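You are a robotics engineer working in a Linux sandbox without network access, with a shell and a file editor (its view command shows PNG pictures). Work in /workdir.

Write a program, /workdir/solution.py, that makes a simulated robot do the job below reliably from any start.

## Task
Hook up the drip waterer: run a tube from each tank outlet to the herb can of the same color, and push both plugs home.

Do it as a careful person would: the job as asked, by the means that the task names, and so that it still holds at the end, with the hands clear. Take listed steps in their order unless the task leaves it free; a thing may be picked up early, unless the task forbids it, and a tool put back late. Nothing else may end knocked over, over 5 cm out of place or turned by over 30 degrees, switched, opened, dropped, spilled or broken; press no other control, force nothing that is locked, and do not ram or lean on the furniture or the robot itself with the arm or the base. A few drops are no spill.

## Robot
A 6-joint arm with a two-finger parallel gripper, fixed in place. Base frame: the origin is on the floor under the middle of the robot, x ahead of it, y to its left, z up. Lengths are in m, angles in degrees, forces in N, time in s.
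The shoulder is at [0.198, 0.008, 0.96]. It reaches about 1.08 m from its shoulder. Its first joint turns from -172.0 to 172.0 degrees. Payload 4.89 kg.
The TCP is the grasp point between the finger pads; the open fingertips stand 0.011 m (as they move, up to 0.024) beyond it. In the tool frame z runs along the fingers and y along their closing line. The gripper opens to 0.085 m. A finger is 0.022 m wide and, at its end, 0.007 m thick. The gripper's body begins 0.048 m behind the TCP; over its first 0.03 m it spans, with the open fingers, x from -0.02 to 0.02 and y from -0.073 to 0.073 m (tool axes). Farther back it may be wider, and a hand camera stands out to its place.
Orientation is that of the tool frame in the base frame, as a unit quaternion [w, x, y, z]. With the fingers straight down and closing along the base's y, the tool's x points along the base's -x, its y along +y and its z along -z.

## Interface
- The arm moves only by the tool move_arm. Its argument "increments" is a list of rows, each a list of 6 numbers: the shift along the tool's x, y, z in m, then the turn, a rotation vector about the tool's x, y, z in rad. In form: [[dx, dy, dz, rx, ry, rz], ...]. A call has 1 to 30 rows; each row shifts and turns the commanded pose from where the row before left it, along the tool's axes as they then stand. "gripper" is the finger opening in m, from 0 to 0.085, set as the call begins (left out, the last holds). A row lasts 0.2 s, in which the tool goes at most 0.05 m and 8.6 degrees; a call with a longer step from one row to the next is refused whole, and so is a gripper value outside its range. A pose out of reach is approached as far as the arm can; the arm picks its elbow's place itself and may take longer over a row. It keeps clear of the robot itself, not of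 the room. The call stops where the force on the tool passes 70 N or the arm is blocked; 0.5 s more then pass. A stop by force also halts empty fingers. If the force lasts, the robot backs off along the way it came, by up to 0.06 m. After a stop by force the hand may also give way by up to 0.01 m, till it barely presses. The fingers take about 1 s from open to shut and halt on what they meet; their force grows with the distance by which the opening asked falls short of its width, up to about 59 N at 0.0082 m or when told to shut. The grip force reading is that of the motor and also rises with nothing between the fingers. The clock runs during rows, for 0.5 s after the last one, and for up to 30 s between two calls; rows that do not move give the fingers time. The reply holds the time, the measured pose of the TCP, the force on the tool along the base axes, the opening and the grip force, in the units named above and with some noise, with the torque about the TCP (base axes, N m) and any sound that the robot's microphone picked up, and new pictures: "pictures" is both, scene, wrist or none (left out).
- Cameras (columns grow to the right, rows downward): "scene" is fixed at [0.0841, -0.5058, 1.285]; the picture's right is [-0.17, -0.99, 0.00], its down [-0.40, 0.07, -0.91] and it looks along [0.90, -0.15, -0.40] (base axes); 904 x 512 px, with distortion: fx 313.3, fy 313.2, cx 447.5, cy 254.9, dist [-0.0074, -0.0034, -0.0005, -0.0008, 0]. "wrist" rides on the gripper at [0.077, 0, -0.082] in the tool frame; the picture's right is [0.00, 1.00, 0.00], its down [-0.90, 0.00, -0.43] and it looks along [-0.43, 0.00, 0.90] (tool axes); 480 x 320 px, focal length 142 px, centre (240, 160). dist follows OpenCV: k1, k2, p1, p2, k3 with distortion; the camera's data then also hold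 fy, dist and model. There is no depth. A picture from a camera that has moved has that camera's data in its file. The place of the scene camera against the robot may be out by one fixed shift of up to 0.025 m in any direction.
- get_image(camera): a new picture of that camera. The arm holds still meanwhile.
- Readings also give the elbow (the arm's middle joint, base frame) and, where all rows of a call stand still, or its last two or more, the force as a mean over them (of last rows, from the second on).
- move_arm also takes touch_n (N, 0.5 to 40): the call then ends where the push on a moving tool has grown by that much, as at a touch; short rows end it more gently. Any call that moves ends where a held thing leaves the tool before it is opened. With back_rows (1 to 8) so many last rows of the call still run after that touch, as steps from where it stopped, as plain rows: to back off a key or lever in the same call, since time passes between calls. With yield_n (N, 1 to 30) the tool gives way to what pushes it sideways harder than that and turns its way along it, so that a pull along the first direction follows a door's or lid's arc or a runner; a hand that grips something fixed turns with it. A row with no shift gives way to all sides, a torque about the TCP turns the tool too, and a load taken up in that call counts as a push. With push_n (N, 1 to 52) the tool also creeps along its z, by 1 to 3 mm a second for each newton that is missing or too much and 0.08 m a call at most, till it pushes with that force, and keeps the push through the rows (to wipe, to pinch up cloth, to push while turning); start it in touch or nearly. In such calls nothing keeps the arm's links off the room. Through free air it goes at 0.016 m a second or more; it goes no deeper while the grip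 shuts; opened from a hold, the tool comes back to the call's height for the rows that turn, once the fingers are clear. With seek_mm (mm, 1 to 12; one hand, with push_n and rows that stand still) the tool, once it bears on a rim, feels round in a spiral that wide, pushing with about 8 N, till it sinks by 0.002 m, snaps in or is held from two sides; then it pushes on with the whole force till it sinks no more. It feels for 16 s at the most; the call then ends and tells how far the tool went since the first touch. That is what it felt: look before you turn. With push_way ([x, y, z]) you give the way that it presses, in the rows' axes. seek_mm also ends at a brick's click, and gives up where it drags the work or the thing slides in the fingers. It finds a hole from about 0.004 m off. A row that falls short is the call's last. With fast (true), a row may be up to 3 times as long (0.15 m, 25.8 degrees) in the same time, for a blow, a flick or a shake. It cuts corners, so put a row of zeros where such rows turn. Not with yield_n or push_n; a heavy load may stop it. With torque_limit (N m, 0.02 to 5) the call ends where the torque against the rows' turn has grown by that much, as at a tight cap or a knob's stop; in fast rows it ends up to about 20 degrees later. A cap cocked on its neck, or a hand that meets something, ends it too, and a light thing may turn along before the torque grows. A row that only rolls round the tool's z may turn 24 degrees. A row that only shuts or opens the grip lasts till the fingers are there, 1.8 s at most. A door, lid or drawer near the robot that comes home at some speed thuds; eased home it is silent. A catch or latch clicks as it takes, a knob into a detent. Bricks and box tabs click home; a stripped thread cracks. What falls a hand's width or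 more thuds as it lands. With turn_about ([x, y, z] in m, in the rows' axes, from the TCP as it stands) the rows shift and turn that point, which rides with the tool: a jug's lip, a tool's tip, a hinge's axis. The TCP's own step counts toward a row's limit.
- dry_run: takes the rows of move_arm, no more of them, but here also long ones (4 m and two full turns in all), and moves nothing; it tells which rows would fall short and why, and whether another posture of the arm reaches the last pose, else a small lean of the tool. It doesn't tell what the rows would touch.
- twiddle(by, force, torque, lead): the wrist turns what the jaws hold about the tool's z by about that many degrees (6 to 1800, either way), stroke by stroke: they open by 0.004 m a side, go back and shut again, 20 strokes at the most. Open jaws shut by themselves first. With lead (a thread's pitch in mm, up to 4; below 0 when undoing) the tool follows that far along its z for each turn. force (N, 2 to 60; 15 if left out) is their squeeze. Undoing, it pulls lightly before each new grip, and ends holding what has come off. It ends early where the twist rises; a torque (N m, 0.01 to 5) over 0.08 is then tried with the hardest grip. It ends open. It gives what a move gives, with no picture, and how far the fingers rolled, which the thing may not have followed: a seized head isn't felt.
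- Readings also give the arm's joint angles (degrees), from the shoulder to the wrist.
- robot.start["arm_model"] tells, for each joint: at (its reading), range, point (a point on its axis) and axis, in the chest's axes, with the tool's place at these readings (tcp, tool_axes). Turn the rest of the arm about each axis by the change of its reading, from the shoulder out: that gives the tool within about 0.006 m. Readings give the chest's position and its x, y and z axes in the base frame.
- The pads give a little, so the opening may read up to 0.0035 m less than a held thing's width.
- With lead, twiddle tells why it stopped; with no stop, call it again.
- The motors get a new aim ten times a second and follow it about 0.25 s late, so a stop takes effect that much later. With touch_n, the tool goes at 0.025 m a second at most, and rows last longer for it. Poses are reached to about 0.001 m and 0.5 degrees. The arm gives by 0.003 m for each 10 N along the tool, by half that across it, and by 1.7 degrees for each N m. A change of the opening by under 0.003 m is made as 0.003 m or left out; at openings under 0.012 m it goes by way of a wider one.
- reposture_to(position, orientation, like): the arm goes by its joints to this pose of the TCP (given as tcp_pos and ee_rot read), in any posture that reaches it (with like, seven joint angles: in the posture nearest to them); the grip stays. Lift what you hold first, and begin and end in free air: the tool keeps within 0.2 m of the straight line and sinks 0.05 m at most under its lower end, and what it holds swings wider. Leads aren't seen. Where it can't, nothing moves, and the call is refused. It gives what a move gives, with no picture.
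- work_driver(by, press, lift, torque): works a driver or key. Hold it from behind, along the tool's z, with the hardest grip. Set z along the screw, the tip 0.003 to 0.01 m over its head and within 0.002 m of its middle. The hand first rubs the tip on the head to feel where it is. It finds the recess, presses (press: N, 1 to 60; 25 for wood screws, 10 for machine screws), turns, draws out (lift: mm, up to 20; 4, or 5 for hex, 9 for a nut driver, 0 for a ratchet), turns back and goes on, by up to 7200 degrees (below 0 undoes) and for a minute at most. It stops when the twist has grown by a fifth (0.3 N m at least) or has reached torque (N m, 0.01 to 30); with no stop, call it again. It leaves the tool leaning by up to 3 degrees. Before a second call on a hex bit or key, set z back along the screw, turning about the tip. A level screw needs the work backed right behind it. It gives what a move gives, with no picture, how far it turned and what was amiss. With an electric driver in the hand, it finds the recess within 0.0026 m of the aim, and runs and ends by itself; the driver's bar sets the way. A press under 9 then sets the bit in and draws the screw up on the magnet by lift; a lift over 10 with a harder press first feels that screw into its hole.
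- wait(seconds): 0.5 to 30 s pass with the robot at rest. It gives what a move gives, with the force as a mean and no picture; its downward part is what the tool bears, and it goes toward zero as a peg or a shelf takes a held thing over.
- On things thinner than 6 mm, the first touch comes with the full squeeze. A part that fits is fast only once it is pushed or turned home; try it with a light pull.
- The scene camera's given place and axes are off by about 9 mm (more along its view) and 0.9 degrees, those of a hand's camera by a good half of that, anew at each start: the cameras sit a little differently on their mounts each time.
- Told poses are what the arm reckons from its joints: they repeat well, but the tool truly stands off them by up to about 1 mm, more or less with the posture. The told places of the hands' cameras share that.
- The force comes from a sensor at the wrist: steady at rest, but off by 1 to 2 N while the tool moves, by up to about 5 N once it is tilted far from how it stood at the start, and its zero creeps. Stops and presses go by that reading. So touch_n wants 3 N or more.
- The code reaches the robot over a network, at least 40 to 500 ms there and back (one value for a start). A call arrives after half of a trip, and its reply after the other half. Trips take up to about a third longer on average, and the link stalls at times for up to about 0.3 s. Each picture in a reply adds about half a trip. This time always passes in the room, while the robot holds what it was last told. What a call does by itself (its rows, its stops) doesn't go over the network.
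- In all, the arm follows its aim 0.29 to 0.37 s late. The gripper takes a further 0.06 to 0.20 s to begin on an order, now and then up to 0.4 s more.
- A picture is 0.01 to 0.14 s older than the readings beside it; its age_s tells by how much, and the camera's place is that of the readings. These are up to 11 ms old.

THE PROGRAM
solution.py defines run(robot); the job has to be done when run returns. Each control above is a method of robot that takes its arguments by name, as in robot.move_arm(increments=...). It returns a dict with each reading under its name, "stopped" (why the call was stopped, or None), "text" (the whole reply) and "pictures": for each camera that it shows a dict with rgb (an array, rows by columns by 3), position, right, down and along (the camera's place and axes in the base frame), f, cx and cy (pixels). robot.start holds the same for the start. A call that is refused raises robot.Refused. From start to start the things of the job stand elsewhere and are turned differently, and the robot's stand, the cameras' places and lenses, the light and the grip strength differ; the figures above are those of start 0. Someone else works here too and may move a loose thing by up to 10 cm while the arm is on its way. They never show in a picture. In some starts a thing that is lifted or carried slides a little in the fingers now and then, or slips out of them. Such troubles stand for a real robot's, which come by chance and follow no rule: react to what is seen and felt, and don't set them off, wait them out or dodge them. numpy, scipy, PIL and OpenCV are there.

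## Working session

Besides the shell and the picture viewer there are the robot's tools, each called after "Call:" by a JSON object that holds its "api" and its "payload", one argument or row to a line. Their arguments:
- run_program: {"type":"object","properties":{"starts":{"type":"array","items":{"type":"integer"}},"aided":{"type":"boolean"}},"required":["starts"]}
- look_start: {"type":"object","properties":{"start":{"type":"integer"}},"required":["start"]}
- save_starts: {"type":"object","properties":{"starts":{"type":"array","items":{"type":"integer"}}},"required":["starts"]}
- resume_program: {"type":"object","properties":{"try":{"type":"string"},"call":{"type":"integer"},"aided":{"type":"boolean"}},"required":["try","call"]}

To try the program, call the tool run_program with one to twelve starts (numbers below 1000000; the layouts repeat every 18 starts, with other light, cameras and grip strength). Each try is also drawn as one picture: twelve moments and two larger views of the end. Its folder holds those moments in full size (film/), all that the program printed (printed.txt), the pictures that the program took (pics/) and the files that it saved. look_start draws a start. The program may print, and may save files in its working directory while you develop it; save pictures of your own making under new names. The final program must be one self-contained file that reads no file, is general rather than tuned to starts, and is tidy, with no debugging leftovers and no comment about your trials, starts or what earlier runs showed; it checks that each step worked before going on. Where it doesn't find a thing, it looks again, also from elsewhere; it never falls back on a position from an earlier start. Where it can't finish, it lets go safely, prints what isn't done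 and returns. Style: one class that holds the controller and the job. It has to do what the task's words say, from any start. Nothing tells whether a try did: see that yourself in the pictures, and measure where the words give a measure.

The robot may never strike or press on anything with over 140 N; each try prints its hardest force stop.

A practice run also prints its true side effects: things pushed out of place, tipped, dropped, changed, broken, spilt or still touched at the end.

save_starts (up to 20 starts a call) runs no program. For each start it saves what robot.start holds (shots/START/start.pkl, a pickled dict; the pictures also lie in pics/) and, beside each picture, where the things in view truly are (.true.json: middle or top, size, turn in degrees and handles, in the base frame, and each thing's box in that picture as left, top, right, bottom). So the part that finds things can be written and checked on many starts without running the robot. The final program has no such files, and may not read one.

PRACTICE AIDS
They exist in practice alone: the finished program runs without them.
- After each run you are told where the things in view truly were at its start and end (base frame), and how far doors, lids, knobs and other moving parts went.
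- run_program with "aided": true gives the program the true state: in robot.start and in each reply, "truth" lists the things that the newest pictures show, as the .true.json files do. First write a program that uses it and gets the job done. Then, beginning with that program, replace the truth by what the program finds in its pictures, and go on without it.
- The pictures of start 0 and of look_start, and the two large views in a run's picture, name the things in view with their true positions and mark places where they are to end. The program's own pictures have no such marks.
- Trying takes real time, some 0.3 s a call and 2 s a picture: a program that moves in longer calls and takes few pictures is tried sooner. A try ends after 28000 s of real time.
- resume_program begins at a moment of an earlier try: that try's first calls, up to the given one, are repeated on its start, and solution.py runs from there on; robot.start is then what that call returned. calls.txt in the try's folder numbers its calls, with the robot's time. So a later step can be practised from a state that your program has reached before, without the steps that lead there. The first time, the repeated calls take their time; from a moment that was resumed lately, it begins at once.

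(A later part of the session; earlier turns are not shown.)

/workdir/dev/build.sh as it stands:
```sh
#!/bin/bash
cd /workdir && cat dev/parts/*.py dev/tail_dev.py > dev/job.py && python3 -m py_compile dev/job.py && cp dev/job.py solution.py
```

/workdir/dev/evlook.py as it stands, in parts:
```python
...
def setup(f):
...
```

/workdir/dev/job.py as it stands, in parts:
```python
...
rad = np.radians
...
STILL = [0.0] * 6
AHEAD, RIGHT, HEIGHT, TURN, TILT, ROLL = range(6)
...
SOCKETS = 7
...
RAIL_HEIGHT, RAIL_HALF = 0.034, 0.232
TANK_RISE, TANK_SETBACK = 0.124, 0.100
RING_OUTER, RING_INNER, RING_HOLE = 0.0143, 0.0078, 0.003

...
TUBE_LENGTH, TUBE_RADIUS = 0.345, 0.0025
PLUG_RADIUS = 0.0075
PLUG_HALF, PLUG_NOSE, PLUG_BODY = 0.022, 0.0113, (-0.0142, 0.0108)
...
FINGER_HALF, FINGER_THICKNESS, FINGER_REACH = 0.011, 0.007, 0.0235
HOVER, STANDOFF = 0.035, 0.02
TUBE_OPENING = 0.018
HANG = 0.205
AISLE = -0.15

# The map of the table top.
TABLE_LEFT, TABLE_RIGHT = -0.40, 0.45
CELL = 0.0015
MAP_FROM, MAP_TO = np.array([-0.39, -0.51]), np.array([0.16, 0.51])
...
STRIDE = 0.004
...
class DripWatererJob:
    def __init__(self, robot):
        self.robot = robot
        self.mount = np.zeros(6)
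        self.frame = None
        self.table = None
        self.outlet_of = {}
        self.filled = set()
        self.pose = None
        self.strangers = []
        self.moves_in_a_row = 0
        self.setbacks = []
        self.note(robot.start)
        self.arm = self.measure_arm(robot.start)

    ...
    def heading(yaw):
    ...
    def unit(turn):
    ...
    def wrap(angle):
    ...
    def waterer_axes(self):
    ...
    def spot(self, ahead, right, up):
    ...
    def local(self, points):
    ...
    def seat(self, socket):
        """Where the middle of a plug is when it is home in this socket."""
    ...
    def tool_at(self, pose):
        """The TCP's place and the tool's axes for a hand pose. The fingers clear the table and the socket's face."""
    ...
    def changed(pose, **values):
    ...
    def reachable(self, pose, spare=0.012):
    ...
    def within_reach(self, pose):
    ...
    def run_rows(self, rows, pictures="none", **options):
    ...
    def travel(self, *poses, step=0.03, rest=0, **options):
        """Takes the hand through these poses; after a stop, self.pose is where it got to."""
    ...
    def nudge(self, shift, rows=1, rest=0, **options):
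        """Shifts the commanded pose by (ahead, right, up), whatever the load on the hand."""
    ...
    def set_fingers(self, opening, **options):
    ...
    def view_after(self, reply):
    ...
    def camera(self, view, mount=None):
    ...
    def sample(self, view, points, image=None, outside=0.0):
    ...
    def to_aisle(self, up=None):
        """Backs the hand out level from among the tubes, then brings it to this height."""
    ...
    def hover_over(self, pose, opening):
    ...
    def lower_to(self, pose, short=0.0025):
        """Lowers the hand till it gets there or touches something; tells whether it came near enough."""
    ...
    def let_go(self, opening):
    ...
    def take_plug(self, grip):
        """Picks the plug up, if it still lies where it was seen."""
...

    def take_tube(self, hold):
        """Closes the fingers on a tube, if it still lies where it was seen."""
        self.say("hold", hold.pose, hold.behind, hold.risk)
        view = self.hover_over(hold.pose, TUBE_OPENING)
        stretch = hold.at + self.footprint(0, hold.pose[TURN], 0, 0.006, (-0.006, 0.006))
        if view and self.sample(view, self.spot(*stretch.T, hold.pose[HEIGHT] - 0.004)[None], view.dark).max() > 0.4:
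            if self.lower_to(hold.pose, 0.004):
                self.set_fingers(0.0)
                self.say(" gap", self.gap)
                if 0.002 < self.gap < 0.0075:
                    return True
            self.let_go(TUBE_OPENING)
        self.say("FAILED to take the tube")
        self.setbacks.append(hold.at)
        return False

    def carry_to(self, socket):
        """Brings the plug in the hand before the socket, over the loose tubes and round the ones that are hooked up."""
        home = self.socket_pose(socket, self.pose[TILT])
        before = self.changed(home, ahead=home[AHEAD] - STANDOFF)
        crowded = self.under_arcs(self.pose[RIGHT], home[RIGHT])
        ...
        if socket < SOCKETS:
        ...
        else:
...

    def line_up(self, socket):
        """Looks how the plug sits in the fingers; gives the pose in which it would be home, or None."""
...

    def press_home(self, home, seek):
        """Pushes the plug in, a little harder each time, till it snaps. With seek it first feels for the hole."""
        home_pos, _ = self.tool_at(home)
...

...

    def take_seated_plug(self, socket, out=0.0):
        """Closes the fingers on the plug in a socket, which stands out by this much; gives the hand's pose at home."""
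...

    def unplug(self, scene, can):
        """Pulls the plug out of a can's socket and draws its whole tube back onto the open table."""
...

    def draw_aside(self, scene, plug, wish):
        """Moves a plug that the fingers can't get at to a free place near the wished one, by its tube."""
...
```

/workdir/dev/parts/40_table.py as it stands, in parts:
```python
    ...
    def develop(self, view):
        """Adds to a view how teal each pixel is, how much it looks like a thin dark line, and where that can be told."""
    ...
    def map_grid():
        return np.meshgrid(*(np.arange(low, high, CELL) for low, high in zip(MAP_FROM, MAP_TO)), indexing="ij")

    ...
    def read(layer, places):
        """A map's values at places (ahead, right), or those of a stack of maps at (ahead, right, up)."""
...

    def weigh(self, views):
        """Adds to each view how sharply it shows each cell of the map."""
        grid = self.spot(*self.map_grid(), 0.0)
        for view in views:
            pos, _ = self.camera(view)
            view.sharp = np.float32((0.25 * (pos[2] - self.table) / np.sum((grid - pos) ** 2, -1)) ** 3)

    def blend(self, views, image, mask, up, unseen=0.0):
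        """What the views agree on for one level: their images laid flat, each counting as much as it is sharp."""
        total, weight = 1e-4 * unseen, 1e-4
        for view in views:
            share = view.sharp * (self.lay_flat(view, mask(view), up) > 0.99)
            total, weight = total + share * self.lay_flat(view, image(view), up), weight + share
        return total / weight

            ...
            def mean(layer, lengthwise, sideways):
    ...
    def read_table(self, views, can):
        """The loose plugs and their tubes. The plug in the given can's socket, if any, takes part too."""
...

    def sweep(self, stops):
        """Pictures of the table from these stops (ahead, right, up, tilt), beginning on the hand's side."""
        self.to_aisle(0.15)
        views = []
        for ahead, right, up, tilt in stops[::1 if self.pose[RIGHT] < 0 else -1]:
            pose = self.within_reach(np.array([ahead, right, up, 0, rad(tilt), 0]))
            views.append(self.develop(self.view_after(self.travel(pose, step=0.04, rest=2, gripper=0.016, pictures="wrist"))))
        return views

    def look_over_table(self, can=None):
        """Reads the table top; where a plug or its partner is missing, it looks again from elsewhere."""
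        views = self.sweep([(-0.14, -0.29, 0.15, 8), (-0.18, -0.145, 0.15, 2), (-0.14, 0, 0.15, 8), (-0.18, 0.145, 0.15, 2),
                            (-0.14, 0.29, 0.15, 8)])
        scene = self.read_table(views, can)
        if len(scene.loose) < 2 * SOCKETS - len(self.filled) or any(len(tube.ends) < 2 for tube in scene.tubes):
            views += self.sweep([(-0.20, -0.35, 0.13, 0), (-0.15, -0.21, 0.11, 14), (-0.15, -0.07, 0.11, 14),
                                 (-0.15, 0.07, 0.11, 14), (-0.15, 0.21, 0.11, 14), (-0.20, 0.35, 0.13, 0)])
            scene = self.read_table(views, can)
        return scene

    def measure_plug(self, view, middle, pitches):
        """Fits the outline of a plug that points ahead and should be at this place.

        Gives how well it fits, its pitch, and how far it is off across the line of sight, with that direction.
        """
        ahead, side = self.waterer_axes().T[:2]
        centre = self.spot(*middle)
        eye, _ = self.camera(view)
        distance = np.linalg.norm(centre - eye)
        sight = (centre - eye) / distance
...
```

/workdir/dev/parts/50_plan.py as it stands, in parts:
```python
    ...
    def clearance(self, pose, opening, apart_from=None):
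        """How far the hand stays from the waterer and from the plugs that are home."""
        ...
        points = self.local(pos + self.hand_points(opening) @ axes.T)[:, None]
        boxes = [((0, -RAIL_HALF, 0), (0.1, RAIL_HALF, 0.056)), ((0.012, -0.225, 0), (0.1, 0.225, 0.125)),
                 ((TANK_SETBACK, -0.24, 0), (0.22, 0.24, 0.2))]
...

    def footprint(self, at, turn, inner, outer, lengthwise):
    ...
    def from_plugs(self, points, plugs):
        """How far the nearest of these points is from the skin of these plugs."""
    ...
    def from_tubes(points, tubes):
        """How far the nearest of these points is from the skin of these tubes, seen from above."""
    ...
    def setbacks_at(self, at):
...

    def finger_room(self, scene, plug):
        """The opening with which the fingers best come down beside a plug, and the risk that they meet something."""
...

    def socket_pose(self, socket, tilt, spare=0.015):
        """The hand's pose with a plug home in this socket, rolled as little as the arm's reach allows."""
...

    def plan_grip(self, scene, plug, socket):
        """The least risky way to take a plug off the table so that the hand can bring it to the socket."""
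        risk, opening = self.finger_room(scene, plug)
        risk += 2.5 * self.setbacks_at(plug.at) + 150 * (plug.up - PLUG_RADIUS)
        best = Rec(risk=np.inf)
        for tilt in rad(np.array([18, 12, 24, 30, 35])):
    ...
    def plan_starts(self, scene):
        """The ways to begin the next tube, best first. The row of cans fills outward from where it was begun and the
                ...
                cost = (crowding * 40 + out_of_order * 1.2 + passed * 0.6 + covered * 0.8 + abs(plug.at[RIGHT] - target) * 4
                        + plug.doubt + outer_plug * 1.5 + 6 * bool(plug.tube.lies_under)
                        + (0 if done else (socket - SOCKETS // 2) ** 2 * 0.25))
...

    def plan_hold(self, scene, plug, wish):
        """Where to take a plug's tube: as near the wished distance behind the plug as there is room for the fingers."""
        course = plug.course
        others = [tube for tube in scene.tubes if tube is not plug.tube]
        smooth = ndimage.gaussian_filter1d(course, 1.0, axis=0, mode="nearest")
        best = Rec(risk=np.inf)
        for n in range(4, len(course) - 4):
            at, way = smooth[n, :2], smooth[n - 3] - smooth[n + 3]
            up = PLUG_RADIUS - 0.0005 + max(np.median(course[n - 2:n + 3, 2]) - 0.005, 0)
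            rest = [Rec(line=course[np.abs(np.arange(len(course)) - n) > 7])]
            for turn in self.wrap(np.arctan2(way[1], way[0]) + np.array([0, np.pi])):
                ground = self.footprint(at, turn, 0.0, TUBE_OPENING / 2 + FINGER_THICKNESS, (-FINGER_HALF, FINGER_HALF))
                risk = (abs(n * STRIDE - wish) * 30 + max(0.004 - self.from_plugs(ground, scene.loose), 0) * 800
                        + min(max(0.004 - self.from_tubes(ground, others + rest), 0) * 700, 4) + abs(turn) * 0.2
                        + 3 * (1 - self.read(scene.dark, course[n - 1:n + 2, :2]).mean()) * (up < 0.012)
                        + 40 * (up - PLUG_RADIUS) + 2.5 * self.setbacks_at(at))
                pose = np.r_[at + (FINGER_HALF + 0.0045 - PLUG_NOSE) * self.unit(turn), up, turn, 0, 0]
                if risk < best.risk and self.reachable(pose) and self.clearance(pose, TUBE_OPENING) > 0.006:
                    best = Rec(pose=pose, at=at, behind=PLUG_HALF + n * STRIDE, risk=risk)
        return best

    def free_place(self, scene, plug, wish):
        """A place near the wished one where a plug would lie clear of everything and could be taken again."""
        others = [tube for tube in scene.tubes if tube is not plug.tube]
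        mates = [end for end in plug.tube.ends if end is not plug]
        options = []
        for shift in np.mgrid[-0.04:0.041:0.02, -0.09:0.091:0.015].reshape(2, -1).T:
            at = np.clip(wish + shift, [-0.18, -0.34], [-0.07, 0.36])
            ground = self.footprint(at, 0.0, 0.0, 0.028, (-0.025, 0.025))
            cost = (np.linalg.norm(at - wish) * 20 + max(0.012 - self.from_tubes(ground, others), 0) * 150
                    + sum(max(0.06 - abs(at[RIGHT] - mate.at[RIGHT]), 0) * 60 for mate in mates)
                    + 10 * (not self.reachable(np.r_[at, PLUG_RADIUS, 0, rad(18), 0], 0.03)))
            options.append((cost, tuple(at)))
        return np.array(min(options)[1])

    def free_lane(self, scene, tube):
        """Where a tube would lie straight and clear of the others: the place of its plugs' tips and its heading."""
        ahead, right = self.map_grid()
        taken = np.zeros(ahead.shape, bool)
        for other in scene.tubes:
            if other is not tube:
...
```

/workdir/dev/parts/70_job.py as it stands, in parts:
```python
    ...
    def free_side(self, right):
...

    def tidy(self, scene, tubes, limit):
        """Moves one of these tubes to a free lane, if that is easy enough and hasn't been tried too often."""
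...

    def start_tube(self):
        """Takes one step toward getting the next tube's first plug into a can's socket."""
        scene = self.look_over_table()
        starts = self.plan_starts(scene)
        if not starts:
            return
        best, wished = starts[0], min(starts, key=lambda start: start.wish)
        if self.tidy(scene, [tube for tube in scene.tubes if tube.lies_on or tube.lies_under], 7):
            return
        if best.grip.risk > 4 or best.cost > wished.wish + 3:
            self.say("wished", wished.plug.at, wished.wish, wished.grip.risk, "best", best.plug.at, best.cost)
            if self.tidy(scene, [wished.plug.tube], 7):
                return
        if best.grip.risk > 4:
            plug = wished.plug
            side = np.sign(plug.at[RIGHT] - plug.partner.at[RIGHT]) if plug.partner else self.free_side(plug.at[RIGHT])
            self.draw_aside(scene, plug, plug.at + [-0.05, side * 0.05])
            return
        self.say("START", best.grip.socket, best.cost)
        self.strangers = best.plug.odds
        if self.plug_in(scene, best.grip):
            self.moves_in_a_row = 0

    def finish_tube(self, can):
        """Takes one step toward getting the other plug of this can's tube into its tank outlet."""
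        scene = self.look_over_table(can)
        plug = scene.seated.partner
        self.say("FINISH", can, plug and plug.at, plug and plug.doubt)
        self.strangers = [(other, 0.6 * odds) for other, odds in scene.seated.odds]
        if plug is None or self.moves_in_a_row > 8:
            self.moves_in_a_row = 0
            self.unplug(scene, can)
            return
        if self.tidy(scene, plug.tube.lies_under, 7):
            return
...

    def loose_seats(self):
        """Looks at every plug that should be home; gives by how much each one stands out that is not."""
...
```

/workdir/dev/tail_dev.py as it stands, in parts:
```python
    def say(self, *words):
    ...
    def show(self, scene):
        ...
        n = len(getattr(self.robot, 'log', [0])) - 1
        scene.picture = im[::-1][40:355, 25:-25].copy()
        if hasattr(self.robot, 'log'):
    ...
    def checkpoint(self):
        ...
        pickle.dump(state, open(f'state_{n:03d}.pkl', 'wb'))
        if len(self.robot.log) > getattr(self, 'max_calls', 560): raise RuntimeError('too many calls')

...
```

View /workdir/tmp/v.png

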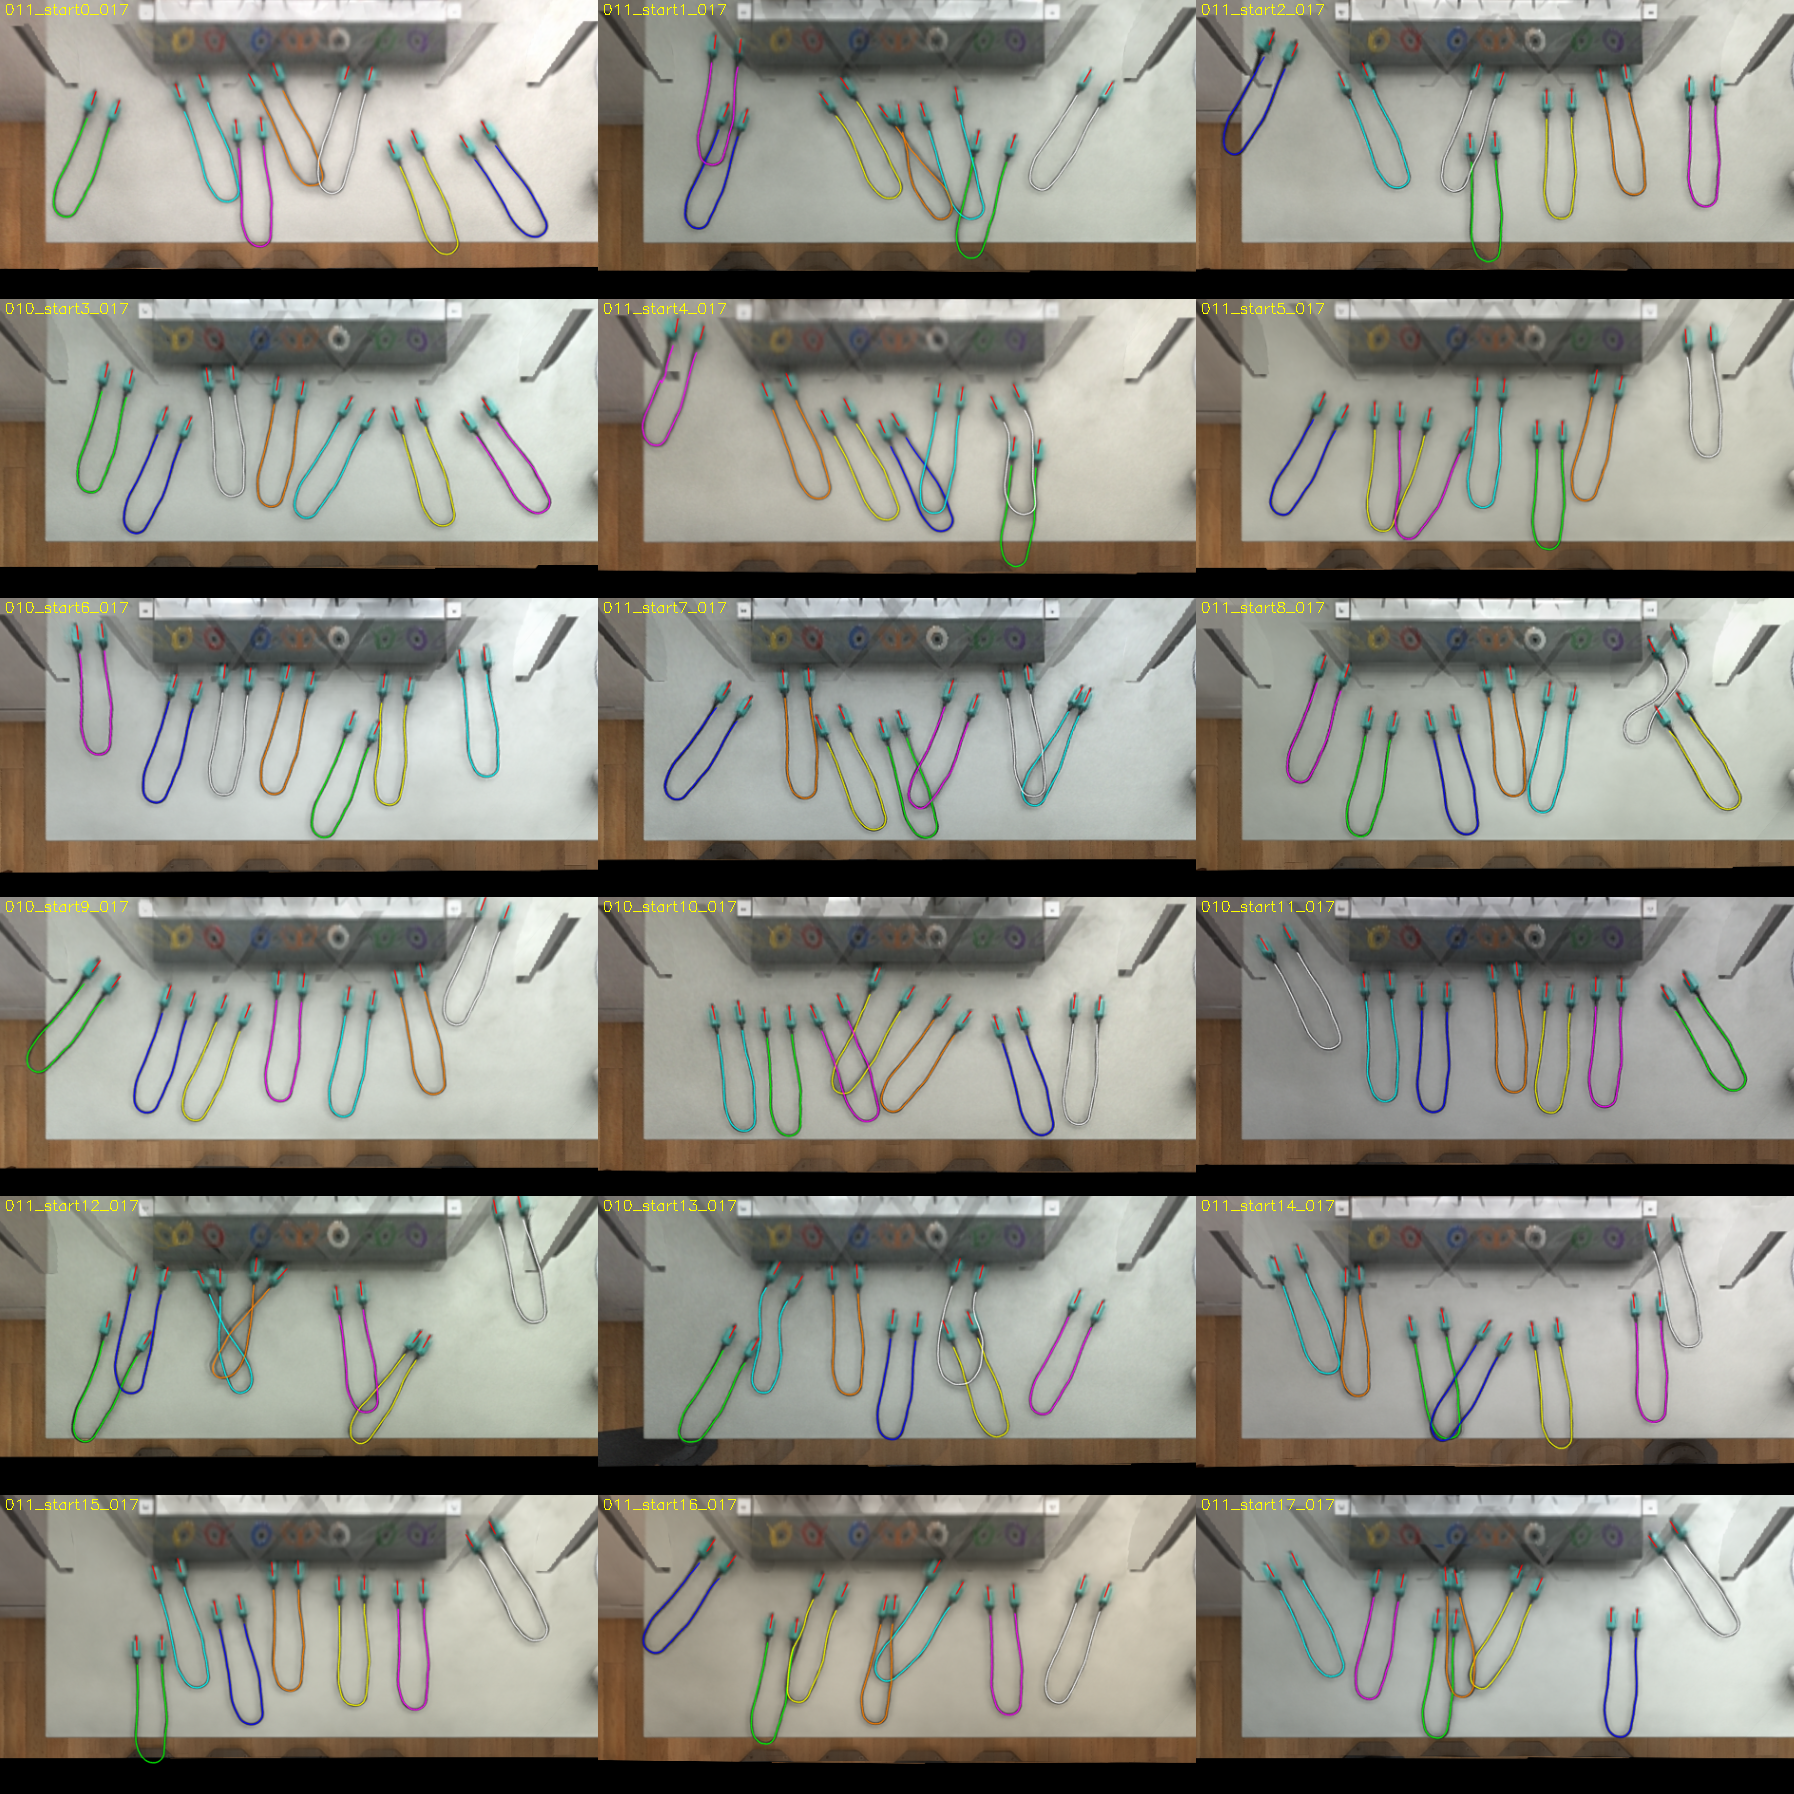

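```bash
cd /workdir && mkdir -p keep/parts_v2 && cp dev/parts/*.py keep/parts_v2/ && python3 - <<'EOF'
import re
def sub(path, old, new, count=1):
    s=open(path).read(); assert old in s, (path, old[:60]); open(path,'w').write(s.replace(old,new,count))
def cut(path, start, end, new=''):
    s=open(path).read(); i=s.index(start); j=len(s) if end is None else s.index(end,i); open(path,'w').write(s[:i]+new+s[j:])
H,T,P,A,J=['dev/parts/'+n+'.py' for n in ('00_head','40_table','50_plan','60_act','70_job')]
sub(H,"TUBE_OPENING = 0.018\nHANG = 0.205\n","")
sub(H,"TABLE_LEFT, TABLE_RIGHT = -0.40, 0.45\n","TABLE_FRONT, TABLE_LEFT, TABLE_RIGHT = -0.283, -0.40, 0.45\n")
sub(H,"RING_OUTER,","""BODY = [((0, -RAIL_HALF, 0), (0.1, RAIL_HALF, 0.056)), ((0.012, -0.225, 0), (0.1, 0.225, 0.125)),
        ((TANK_SETBACK, -0.24, 0), (0.22, 0.24, 0.2))]
RING_OUTER,""")
cut(P,"        boxes = [((0, -RAIL_HALF","        low, high","""        boxes = BODY + [(self.seat(socket) - [0.03, 0.008, 0.008], self.seat(socket) + [0.01, 0.008, 0.008])
                        for socket in self.filled - {apart_from}]
""")
cut(T,"    def weigh(","    def blend(",'''    def weigh(self, views):
        """Adds to each view how sharply it shows each cell of the map, or that the waterer hides it."""
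        grid = np.stack([*self.map_grid(), np.full_like(self.map_grid()[0], PLUG_RADIUS)], -1)
        beside = np.abs(grid[..., RIGHT]) > RAIL_HALF
        for view in views:
            eye = self.local(self.camera(view)[0])
            view.sharp = np.float32((0.25 * eye[HEIGHT] / np.sum((grid - eye) ** 2, -1)) ** 3)
            for box in BODY:
                spans = (np.array(box)[:, None] - eye) / (grid[beside] - eye)
                enters, leaves = spans.min(0).max(-1), spans.max(0).min(-1)
                view.sharp[beside] *= (enters > leaves) | (enters > 1) | (leaves < 0)

''')
cut(T,"    def sweep(","    def measure_plug(",'''    def sweep(self, stops):
        """Pictures of the table from these stops (ahead, right, up, tilt), beginning on the hand's side."""
        self.to_aisle(0.15)
        views = []
        for ahead, right, up, tilt in stops[::1 if self.pose[RIGHT] < 0 else -1]:
            pose = self.within_reach(np.array([ahead, right, up, 0, rad(tilt), 0]))
            if pose[AHEAD] < AISLE + 0.02 or abs(pose[RIGHT]) > RAIL_HALF + 0.085:
                way = [self.changed(end, ahead=AISLE) for end in (self.pose, pose) if end[AHEAD] > AISLE + 0.02]
                reply = self.travel(*way, pose, step=0.04, rest=2, gripper=0.016, pictures="wrist")
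                views.append(self.develop(self.view_after(reply)))
        self.to_aisle()
        return views

    def look_over_table(self, can=None):
        """Reads the table top; where a plug or its partner is missing, it looks again from elsewhere."""
        stops = [(-0.14, -0.29, 0.15, 8), (-0.18, -0.145, 0.15, 2), (-0.14, 0, 0.15, 8), (-0.18, 0.145, 0.15, 2),
                 (-0.14, 0.29, 0.15, 8)]
        flanks = [[(0.06, side * 0.335, 0.17, 0)] * (side in self.flanks) for side in (-1, 1)]
        views = self.sweep(flanks[0] + stops + flanks[1])
        scene = self.read_table(views, can)
        if len(scene.loose) < 2 * SOCKETS - len(self.filled) or any(len(tube.ends) < 2 for tube in scene.tubes):
            views += self.sweep([(0.0, -0.36, 0.15, 8), (-0.20, -0.35, 0.13, 0), (-0.15, -0.21, 0.11, 14),
                                 (-0.15, -0.07, 0.11, 14), (-0.15, 0.07, 0.11, 14), (-0.15, 0.21, 0.11, 14),
                                 (-0.20, 0.35, 0.13, 0), (0.0, 0.36, 0.15, 8)])
            scene = self.read_table(views, can)
        self.flanks = {np.sign(plug.at[RIGHT]) for plug in scene.loose if plug.at[AHEAD] > -0.03 and abs(plug.at[RIGHT]) > RAIL_HALF}
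        return scene

''')
sub(H,"        self.strangers = []\n","        self.strangers = []\n        self.flanks = {-1, 1}\n")
cut(P,"    def finger_room(","    def socket_pose(",'''    def finger_room(self, plug, plugs, tubes):
        """The risk that the fingers meet one of these plugs or tubes as they come down beside a plug, and their opening."""
        options = []
        for opening in (0.030, 0.026, 0.022):
            ground = self.footprint(plug.at, plug.turn, 0.0105, opening / 2 + FINGER_THICKNESS, (-0.017, 0.008))
            options.append(((0.030 - opening) * 60 + max(0.003 - self.from_plugs(ground, plugs), 0) * 700
                            + 1.5 * (self.from_tubes(ground, tubes) < 0.001), opening))
        return min(options)

''')
sub(P,"""        risk, opening = self.finger_room(scene, plug)
        risk += 2.5 * self.setbacks_at(plug.at) + 150 * (plug.up - PLUG_RADIUS)
""","""        risk, opening = self.finger_room(plug, [other for other in scene.loose if other is not plug],
                                         [tube for tube in scene.tubes if tube is not plug.tube])
        risk += (2.5 * self.setbacks_at(plug.at) + 150 * (plug.up - PLUG_RADIUS)
                 + 3 * (self.from_tubes(plug.at[None], plug.tube.lies_under) < 0.012))
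""")
sub(P,"6 * bool(plug.tube.lies_under)","2 * min(len(plug.tube.lies_under), 3)")
cut(P,"    def plan_hold(",None,'''    def plan_hold(self, scene, plug, wish):
        """Where to take a plug's tube: as near the wished distance behind the plug as there is room for the fingers."""
        course = plug.course
        others = [tube for tube in scene.tubes if tube is not plug.tube]
        smooth = ndimage.gaussian_filter1d(course, 1.0, axis=0, mode="nearest")
        best = Rec(risk=np.inf)
        for n in range(3, len(course) - 3):
            at, way = smooth[n, :2], smooth[n - 3] - smooth[n + 3]
            up = PLUG_RADIUS - 0.0005 + max(np.median(course[n - 2:n + 3, 2]) - 0.005, 0)
            near = others + [Rec(line=course[np.abs(np.arange(len(course)) - n) > 7])]
            base = (abs(n * STRIDE - wish) * 40 + 40 * (up - PLUG_RADIUS) + 2.5 * self.setbacks_at(at)
                    + 3 * (1 - self.read(scene.dark, course[n - 1:n + 2, :2]).mean()) * (up < 0.012))
            if base > best.risk or at[AHEAD] < TABLE_FRONT + 0.008 or at[RIGHT] < TABLE_LEFT + 0.008:
                continue
            for opening in (0.018, 0.012):
                turn = np.arctan2(way[1], way[0])
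                ground = self.footprint(at, turn, 0.0, opening / 2 + FINGER_THICKNESS, (-FINGER_HALF, FINGER_HALF))
                risk = (base + (0.018 - opening) * 100 + max(0.002 - self.from_plugs(ground, scene.loose), 0) * 1000
                        + min(max(0.002 - self.from_tubes(ground, near), 0) * 900, 4))
                for turn in sorted(self.wrap(turn + np.array([0, np.pi])), key=abs):
                    pose = np.r_[at + (FINGER_HALF + 0.0045 - PLUG_NOSE) * self.unit(turn), up, turn, 0, 0]
                    if risk < best.risk and self.reachable(pose) and self.clearance(pose, opening) > 0.006:
                        best = Rec(pose=pose, at=at, opening=opening, behind=PLUG_HALF + n * STRIDE, risk=risk)
        return best

    def plan_swing(self, scene, plug, side):
        """How to swing a plug's leg about the tube's bend, and slide it lengthwise, so that the plug can be taken.

        Of two equal ways, the one toward this side is chosen."""
        bend = plug.course[min(round(TUBE_LENGTH / 2 / STRIDE), len(plug.course) - 1), :2]
        leg = plug.at - bend
        way = leg / np.linalg.norm(leg)
        mate = plug.partner if plug.partner is not scene.seated else None
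        plugs = [other for other in scene.loose if other.tube is not plug.tube]
        tubes = [tube for tube in scene.tubes if tube is not plug.tube]
        across = self.unit(plug.turn + np.pi / 2)
        options = []
        for angle in rad(np.array([0, -10, 10, -18, 18, -26, 26, -36, 36, -50, 50])):
            for slide in (0, 0.03, -0.03, -0.06, -0.09):
                at = bend + slide * way + np.linalg.norm(leg) * self.unit(np.arctan2(leg[1], leg[0]) + angle)
                moved = Rec(at=at, turn=plug.turn + angle)
                mates = [Rec(at=mate.at + slide * way, turn=mate.turn)] if mate else []
                pose = np.r_[at, PLUG_RADIUS, moved.turn, rad(18), 0]
                ground = self.footprint(at, moved.turn, 0, 0.025, (-0.03, 0.025))
                cost = (abs(angle) * 1.5 + abs(slide) * 12 - 0.4 * side * np.sign(at[RIGHT] - plug.at[RIGHT])
                        + max(0.015 - self.from_plugs(ground, plugs + mates), 0) * 200
                        + max(0.006 - self.from_tubes(ground, tubes), 0) * 200
                        + max(0.02 - self.clearance(pose, 0.03), 0) * 300 + max(-0.17 - at[AHEAD], 0) * 60
                        + max(TABLE_LEFT + 0.04 - at[RIGHT], at[RIGHT] - TABLE_RIGHT + 0.06, 0) * 200
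                        + 20 * (not self.reachable(pose, 0.02)) + 20 * (np.linalg.norm(at - plug.at) < 0.02))
                if plug.partner:
                    before, after = (plug.at - plug.partner.at) @ across, (at - plug.partner.at) @ across
                    cost += 3 * (before * after < 0) + max(0.06 - abs(after), 0) * 60
                options.append(Rec(cost=cost, angle=angle, shift=at - plug.at))
        return min(options, key=lambda option: option.cost)

''')
cut(A,"    def take_tube(","    def carry_to(",'''    def take_tube(self, hold):
        """Closes the fingers on a tube, if it still lies where it was seen."""
        self.say("hold", hold.pose, hold.behind, hold.risk, hold.opening)
        view = self.hover_over(hold.pose, hold.opening)
        stretch = hold.at + self.footprint(0, hold.pose[TURN], 0, 0.006, (-0.006, 0.006))
        if view and self.sample(view, self.spot(*stretch.T, hold.pose[HEIGHT] - 0.004)[None], view.dark).max() > 0.4:
            if self.lower_to(hold.pose, 0.004):
                self.set_fingers(0.0)
                self.say(" gap", self.gap)
                if 0.002 < self.gap < 0.0075:
                    return True
            self.let_go(hold.opening)
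        self.say("FAILED to take the tube")
        self.setbacks.append(hold.at)
        return False

''')
cut(A,"    def press_home(","    def take_seated_plug(",'''    def press_home(self, home):
        """Feels for the hole with the plug, then pushes it in, a little harder each time, till it snaps."""
        home_pos, _ = self.tool_at(home)
        self.travel(self.changed(home, ahead=home[AHEAD] - 0.015), step=0.005, rest=2)
        idle = self.force
        reply = self.run_rows([STILL] * 10, push_n=10, push_way=(self.axes.T @ self.heading(self.frame[3])).tolist(), seek_mm=6)
        self.pose = home + np.r_[(self.pos - home_pos) @ self.waterer_axes(), 0, 0, 0]
        self.say("  seek", str(reply["stopped"])[18:60], (self.pose - home)[:3] * 1e3, reply.get("the tool went since the first touch"))
        while True:
            load, depth = (self.force - idle) @ self.waterer_axes(), (self.pos - home_pos) @ self.heading(self.frame[3])
            snapped = "snap" in (reply.get("heard") or "")
            self.say("  push", -load[AHEAD], depth * 1e3, load, reply.get("heard"), self.gap)
            if snapped or -load[AHEAD] > 48 or depth > 0.009:
                break
            stride = 0.007 if -load[AHEAD] < 15 and depth < -0.003 else 0.004
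            reply = self.nudge([stride, *np.clip(load[1:] * 0.0002, -0.001, 0.001)], rows=2, rest=2)
        self.nudge([home[AHEAD] + depth - self.pose[AHEAD], 0, 0], rows=3, rest=1)
        return snapped

    def plug_in(self, grip):
        """Takes a plug off the table and pushes it home. If that fails it is laid back on the table."""
        if not self.take_plug(grip):
            return False
        if self.carry_to(grip.socket):
            for _ in range(3):
                home = self.line_up(grip.socket)
                if home is None:
                    break
                if self.press_home(home):
                    self.filled.add(grip.socket)
                    self.let_go(0.025)
                    return True
                self.travel(self.changed(self.pose, ahead=home[AHEAD] - STANDOFF), step=0.005)
        self.say("FAILED to plug in", grip.socket)
        if self.gap > 0.003:
            self.lay_down(grip.pose)
        return False

    def lay_down(self, pose):
        self.travel(self.changed(self.pose, up=self.pose[HEIGHT] + HOVER * (self.pose[HEIGHT] > 0.1)))
        back = self.changed(self.pose, ahead=min(self.pose[AHEAD], -0.06 if self.pose[HEIGHT] < 0.1 else -0.11))
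        pose = self.changed(pose, up=PLUG_RADIUS + 0.001, tilt=self.pose[TILT])
        over = self.changed(pose, up=RAIL_HEIGHT + 0.004)
        self.travel(back, self.within_reach(self.changed(over, ahead=min(over[AHEAD], back[AHEAD]))), over)
        self.lower_to(pose)
        self.let_go(0.026)

''')
cut(A,"    def unplug(",None,'''    def draw_aside(self, scene, plug, side):
        """Moves a plug that the fingers can't get at to a free place, by its tube."""
        hold, swing = self.plan_hold(scene, plug, 0.015), self.plan_swing(scene, plug, side)
        self.say("drag", plug.at, np.degrees(plug.turn), swing.shift, np.degrees(swing.angle), swing.cost)
        if hold.risk > 12 or not self.take_tube(hold):
            return False
        lifted = self.changed(self.pose, up=self.pose[HEIGHT] + 0.010 + 0.15 * hold.behind)
        arm = lifted[:2] - plug.at
        aside = lifted + [0, 0, 0, swing.angle, 0, 0]
        aside[:2] = plug.at + swing.shift + np.linalg.norm(arm) * self.unit(np.arctan2(arm[1], arm[0]) + swing.angle)
        aside = self.within_reach(aside)
        back = self.changed(self.pose, ahead=min(aside[AHEAD], self.pose[AHEAD]), up=self.pose[HEIGHT] + 0.004)
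        way = [back, self.changed(back, up=lifted[HEIGHT])] if self.clearance(np.r_[plug.at, plug.up, plug.turn, 0, 0], 0.02) < 0.004 else [lifted]
        self.travel(*way, aside, step=0.012)
        self.lower_to(self.changed(aside, up=PLUG_RADIUS + 0.001))
        self.let_go(hold.opening)
        return True

''')
cut(J,"    def tidy(","    def loose_seats(",'''    def start_tube(self):
        """Takes one step toward getting the next tube's first plug into a can's socket."""
        scene = self.look_over_table()
        starts = self.plan_starts(scene)
        if not starts:
            return
        best, wished = starts[0], min(starts, key=lambda start: start.wish + 0.1 * min(start.grip.risk, 10))
        if best.grip.risk > 4 + self.moves_in_a_row or best.cost > wished.wish + 3 + self.moves_in_a_row:
            self.say("wished", wished.plug.at, wished.wish, wished.grip.risk, "best", best.plug.at, best.cost)
            self.moves_in_a_row += 1
            self.draw_aside(scene, wished.plug, 0)
            return
        self.say("START", best.grip.socket, best.cost, "under", len(best.plug.tube.lies_under))
        self.strangers = best.plug.odds
        if self.plug_in(best.grip):
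            self.moves_in_a_row = 0

    def finish_tube(self, can):
        """Takes one step toward getting the other plug of this can's tube into its tank outlet."""
        scene = self.look_over_table(can)
        plug = scene.seated.partner
        self.say("FINISH", can, plug and plug.at, plug and plug.doubt, "under", len(scene.seated.tube.lies_under))
        self.strangers = [(other, 0.6 * odds) for other, odds in scene.seated.odds]
        if plug is None or self.moves_in_a_row > 6:
            raise RuntimeError("no partner")
        grip = self.plan_grip(scene, plug, self.outlet_of[can])
        if grip.risk > 4 + self.moves_in_a_row or plug.doubt > 0.3:
            self.say(" risk", grip.risk)
            self.moves_in_a_row += 1
            self.draw_aside(scene, plug, self.free_side(self.seat(can)[RIGHT]))
        elif self.plug_in(grip):
            self.moves_in_a_row = 0

''')
sub('dev/tail_dev.py',"getattr(self, 'max_calls', 560)","getattr(self, 'max_calls', 640)")
sub('dev/tail_dev.py',"im[::-1][40:355, 25:-25]","im[::-1][25:345, 25:-25]")
EOF
dev/build.sh && sed -n 1,164p dev/parts/30_survey.py | sed -n '120,164p'
```

```text
        self.mount, self.frame = fit.x[:6], fit.x[6:]
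        return seen, misses(fit.x)

    def survey(self):
        start = self.robot.start
        spots = np.concatenate([self.teal_spots(self.view_of(start, name), 0.75) for name in ("scene", "wrist")])
        middle = self.densest(spots).mean(0)
        yaw = np.arctan2(middle[1], middle[0])
        height = 1.1
        views = [self.look_from((middle + side * self.heading(yaw + np.pi / 2)) * [1, 1, 0] + height * UP, self.leaning(yaw, 0))
                 for side in (0.08, -0.08)]
        level, agreement = self.plug_level(views, middle)
        self.table = level - PLUG_RADIUS
        spots = self.densest(np.concatenate([self.teal_spots(v, level) for v in views]))
        middle = spots.mean(0)
        across = np.linalg.svd((spots - middle)[:, :2])[2][1]
        across = across * np.sign(across @ middle[:2])
        yaw = np.arctan2(across[1], across[0])
        view = self.look_from(middle - 0.06 * self.heading(yaw) + 0.21 * UP, self.leaning(yaw, rad(30)))
        points, weights = self.ring_candidates(view, middle, yaw, self.table + RAIL_HEIGHT)
        score, centre, facing, hits = self.fit_row(points, weights, yaw)
        self.say("row", score, centre, np.degrees(facing), hits)
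        self.frame = np.r_[centre, facing, PITCH, TANK_SETBACK, TANK_RISE]
        views = [view]
        for ahead, right, up, turn, tilt in [(-0.10, 0.0, 0.154, 0, 30), (-0.07, -0.14, 0.124, -25, 20), (-0.03, -0.13, 0.204, 15, 0),
                                             (-0.01, -0.10, 0.194, -10, 35), (-0.01, 0.10, 0.194, 10, 35),
                                             (-0.03, 0.13, 0.204, -15, 0), (-0.07, 0.14, 0.124, 25, 20), (-0.05, 0.0, 0.094, 0, 5)]:
            views.append(self.look_from(self.spot(ahead, right, up), self.leaning(facing + rad(turn), rad(tilt))))
        for reach in (0.012, 0.006, 0.003):
            seen, misses = self.adjust(views, reach)
        self.say("adjust", [len(s) for s in seen], np.sqrt(np.mean(misses ** 2)), self.mount * 1e3, self.frame)
        self.table = self.frame[2] - RAIL_HEIGHT
        self.match_colours(seen)
        self.pose = np.array([AISLE, 0, 0.15, 0, rad(4), 0])
        self.move(*self.tool_at(self.pose))

    def match_colours(self, seen):
        """Pairs each can with the tank outlet whose ring is painted most like its own."""
        paint = np.array([np.median([np.log((rings[i].paint + 10) / (rings[i].face + 10)) for rings in seen if i in rings], 0)
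                          for i in range(2 * SOCKETS)])
        cans, outlets = (row - row.mean(0) for row in (paint[:SOCKETS], paint[SOCKETS:]))
        unlike = np.sum((cans[:, None] / cans.std() - outlets[None] / outlets.std()) ** 2, -1)
        self.outlet_of = {int(can): SOCKETS + int(outlet) for can, outlet in zip(*linear_sum_assignment(unlike))}
        self.say("colours", self.outlet_of, np.sort(unlike, 1)[:, :2].T)
```

```bash
cd /workdir && cat > tmp/pl.py <<'EOF'
import sys; sys.path.insert(0,'/workdir/dev')
from evlook import *
np.set_printoptions(precision=3,suppress=True)
for s in (1,7,12,14,17):
    f=sorted(glob.glob(f'/workdir/tmp/looks/01[01]_start{s}_*.pkl'))[0]
    c,k,V=setup(f); t=time.time(); sc=c.read_table(V,None); t1=time.time()
    st=c.plan_starts(sc); print(s,'t',round(t1-t,1),round(time.time()-t1,1),[(x.grip.socket if hasattr(x.grip,'socket') else None,x.plug.at.round(2).tolist(),round(x.wish,1),round(x.grip.risk,1)) for x in st[:3]])
    for p in sc.loose:
        g=c.plan_grip(sc,p,3)
        if g.risk>4:
            t=time.time(); h=c.plan_hold(sc,p,0.015); w=c.plan_swing(sc,p,0)
            print('   ',p.at,round(np.degrees(p.turn)),round(g.risk,1),'hold',round(h.risk,1),getattr(h,'behind',0),getattr(h,'opening',0),'swing',w.shift,round(np.degrees(w.angle)),round(w.cost,1),round(time.time()-t,1))
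EOF
cd tmp && python3 pl.py
```

```text
1 t 4.3 0.1 [(2, [-0.04, -0.08], np.float64(1.9), np.float64(0.0)), (3, [-0.04, -0.08], np.float64(2.1), np.float64(0.0)), (6, [-0.03, 0.29], np.float64(2.7), np.float64(0.0))]
    [-0.085 -0.016] -37 7.3 hold 2.8 0.094 0.018 swing [-0.037 -0.044] -18 2.0 0.1
    [-0.087  0.004] -8 7.3 hold 2.5 0.08199999999999999 0.012 swing [-0.037  0.078] 18 4.1 0.1
    [ 0.019 -0.249] 7 inf hold 8.5 0.242 0.018 swing [-0.067  0.067] 26 1.0 0.2
7 t 4.4 0.1 [(2, [-0.09, -0.08], np.float64(1.5), np.float64(0.0)), (3, [-0.09, -0.08], np.float64(2.1), np.float64(0.0)), (1, [-0.03, -0.14], np.float64(2.4), np.float64(0.0))]
    [-0.065  0.295] 24 6.8 hold 0.8 0.038 0.012 swing [-0.035  0.046] 18 0.5 0.1
    [-0.06   0.281] 30 7.0 hold 0.9 0.054 0.018 swing [-0.041 -0.079] -18 2.7 0.1
12 t 4.5 0.1 [(6, [0.07, 0.31], np.float64(3.3), np.float64(0.0)), (3, [-0.03, -0.03], np.float64(3.0), np.float64(1.0)), (5, [0.07, 0.31], np.float64(4.9), np.float64(0.0))]
    [-0.132  0.179] 36 6.9 hold 0.2 0.038 0.018 swing [ 0.039 -0.013] -10 1.1 0.1
    [-0.14   0.195] 30 6.7 hold 0.4 0.041999999999999996 0.018 swing [-0.016  0.058] 18 0.8 0.1
    [-0.037 -0.126] 0 4.5 hold 4.3 0.041999999999999996 0.018 swing [-0.068  0.122] 36 1.7 0.1
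    [-0.038 -0.152] -24 5.1 hold 5.1 0.062 0.018 swing [-0.042 -0.018] -10 0.9 0.1
14 t 4.4 0.1 [(5, [-0.08, 0.22], np.float64(1.4), np.float64(0.0)), (3, [-0.12, 0.06], np.float64(2.0), np.float64(0.0)), (4, [-0.12, 0.06], np.float64(2.3), np.float64(0.0))]
    [-0.036 -0.237] 0 5.3 hold 0.1 0.038 0.018 swing [-0.136 -0.091] -36 2.2 0.1
    [0.035 0.245] -12 inf hold 5.5 0.16999999999999998 0.018 swing [-0.165 -0.09 ] -50 2.0 0.1
    [-0.032 -0.215] -3 5.3 hold 0.3 0.038 0.018 swing [-0.009  0.057] 18 0.5 0.1
17 t 4.5 0.1 [(5, [-0.1, 0.18], np.float64(1.2), np.float64(0.0)), (1, [-0.05, -0.15], np.float64(2.9), np.float64(0.0)), (5, [-0.1, 0.22], np.float64(4.1), np.float64(0.0))]
    [-0.036 -0.078] -4 6.9 hold 6.1 0.10200000000000001 0.018 swing [-0.088 -0.07 ] -26 2.8 0.1
    [-0.041 -0.061] -11 7.1 hold 3.1 0.09 0.012 swing [-0.09  0.14] 50 1.7 0.1
    [0.017 0.254] -35 inf hold 1.2 0.058 0.018 swing [-0.046 -0.002] -10 0.6 0.1
```

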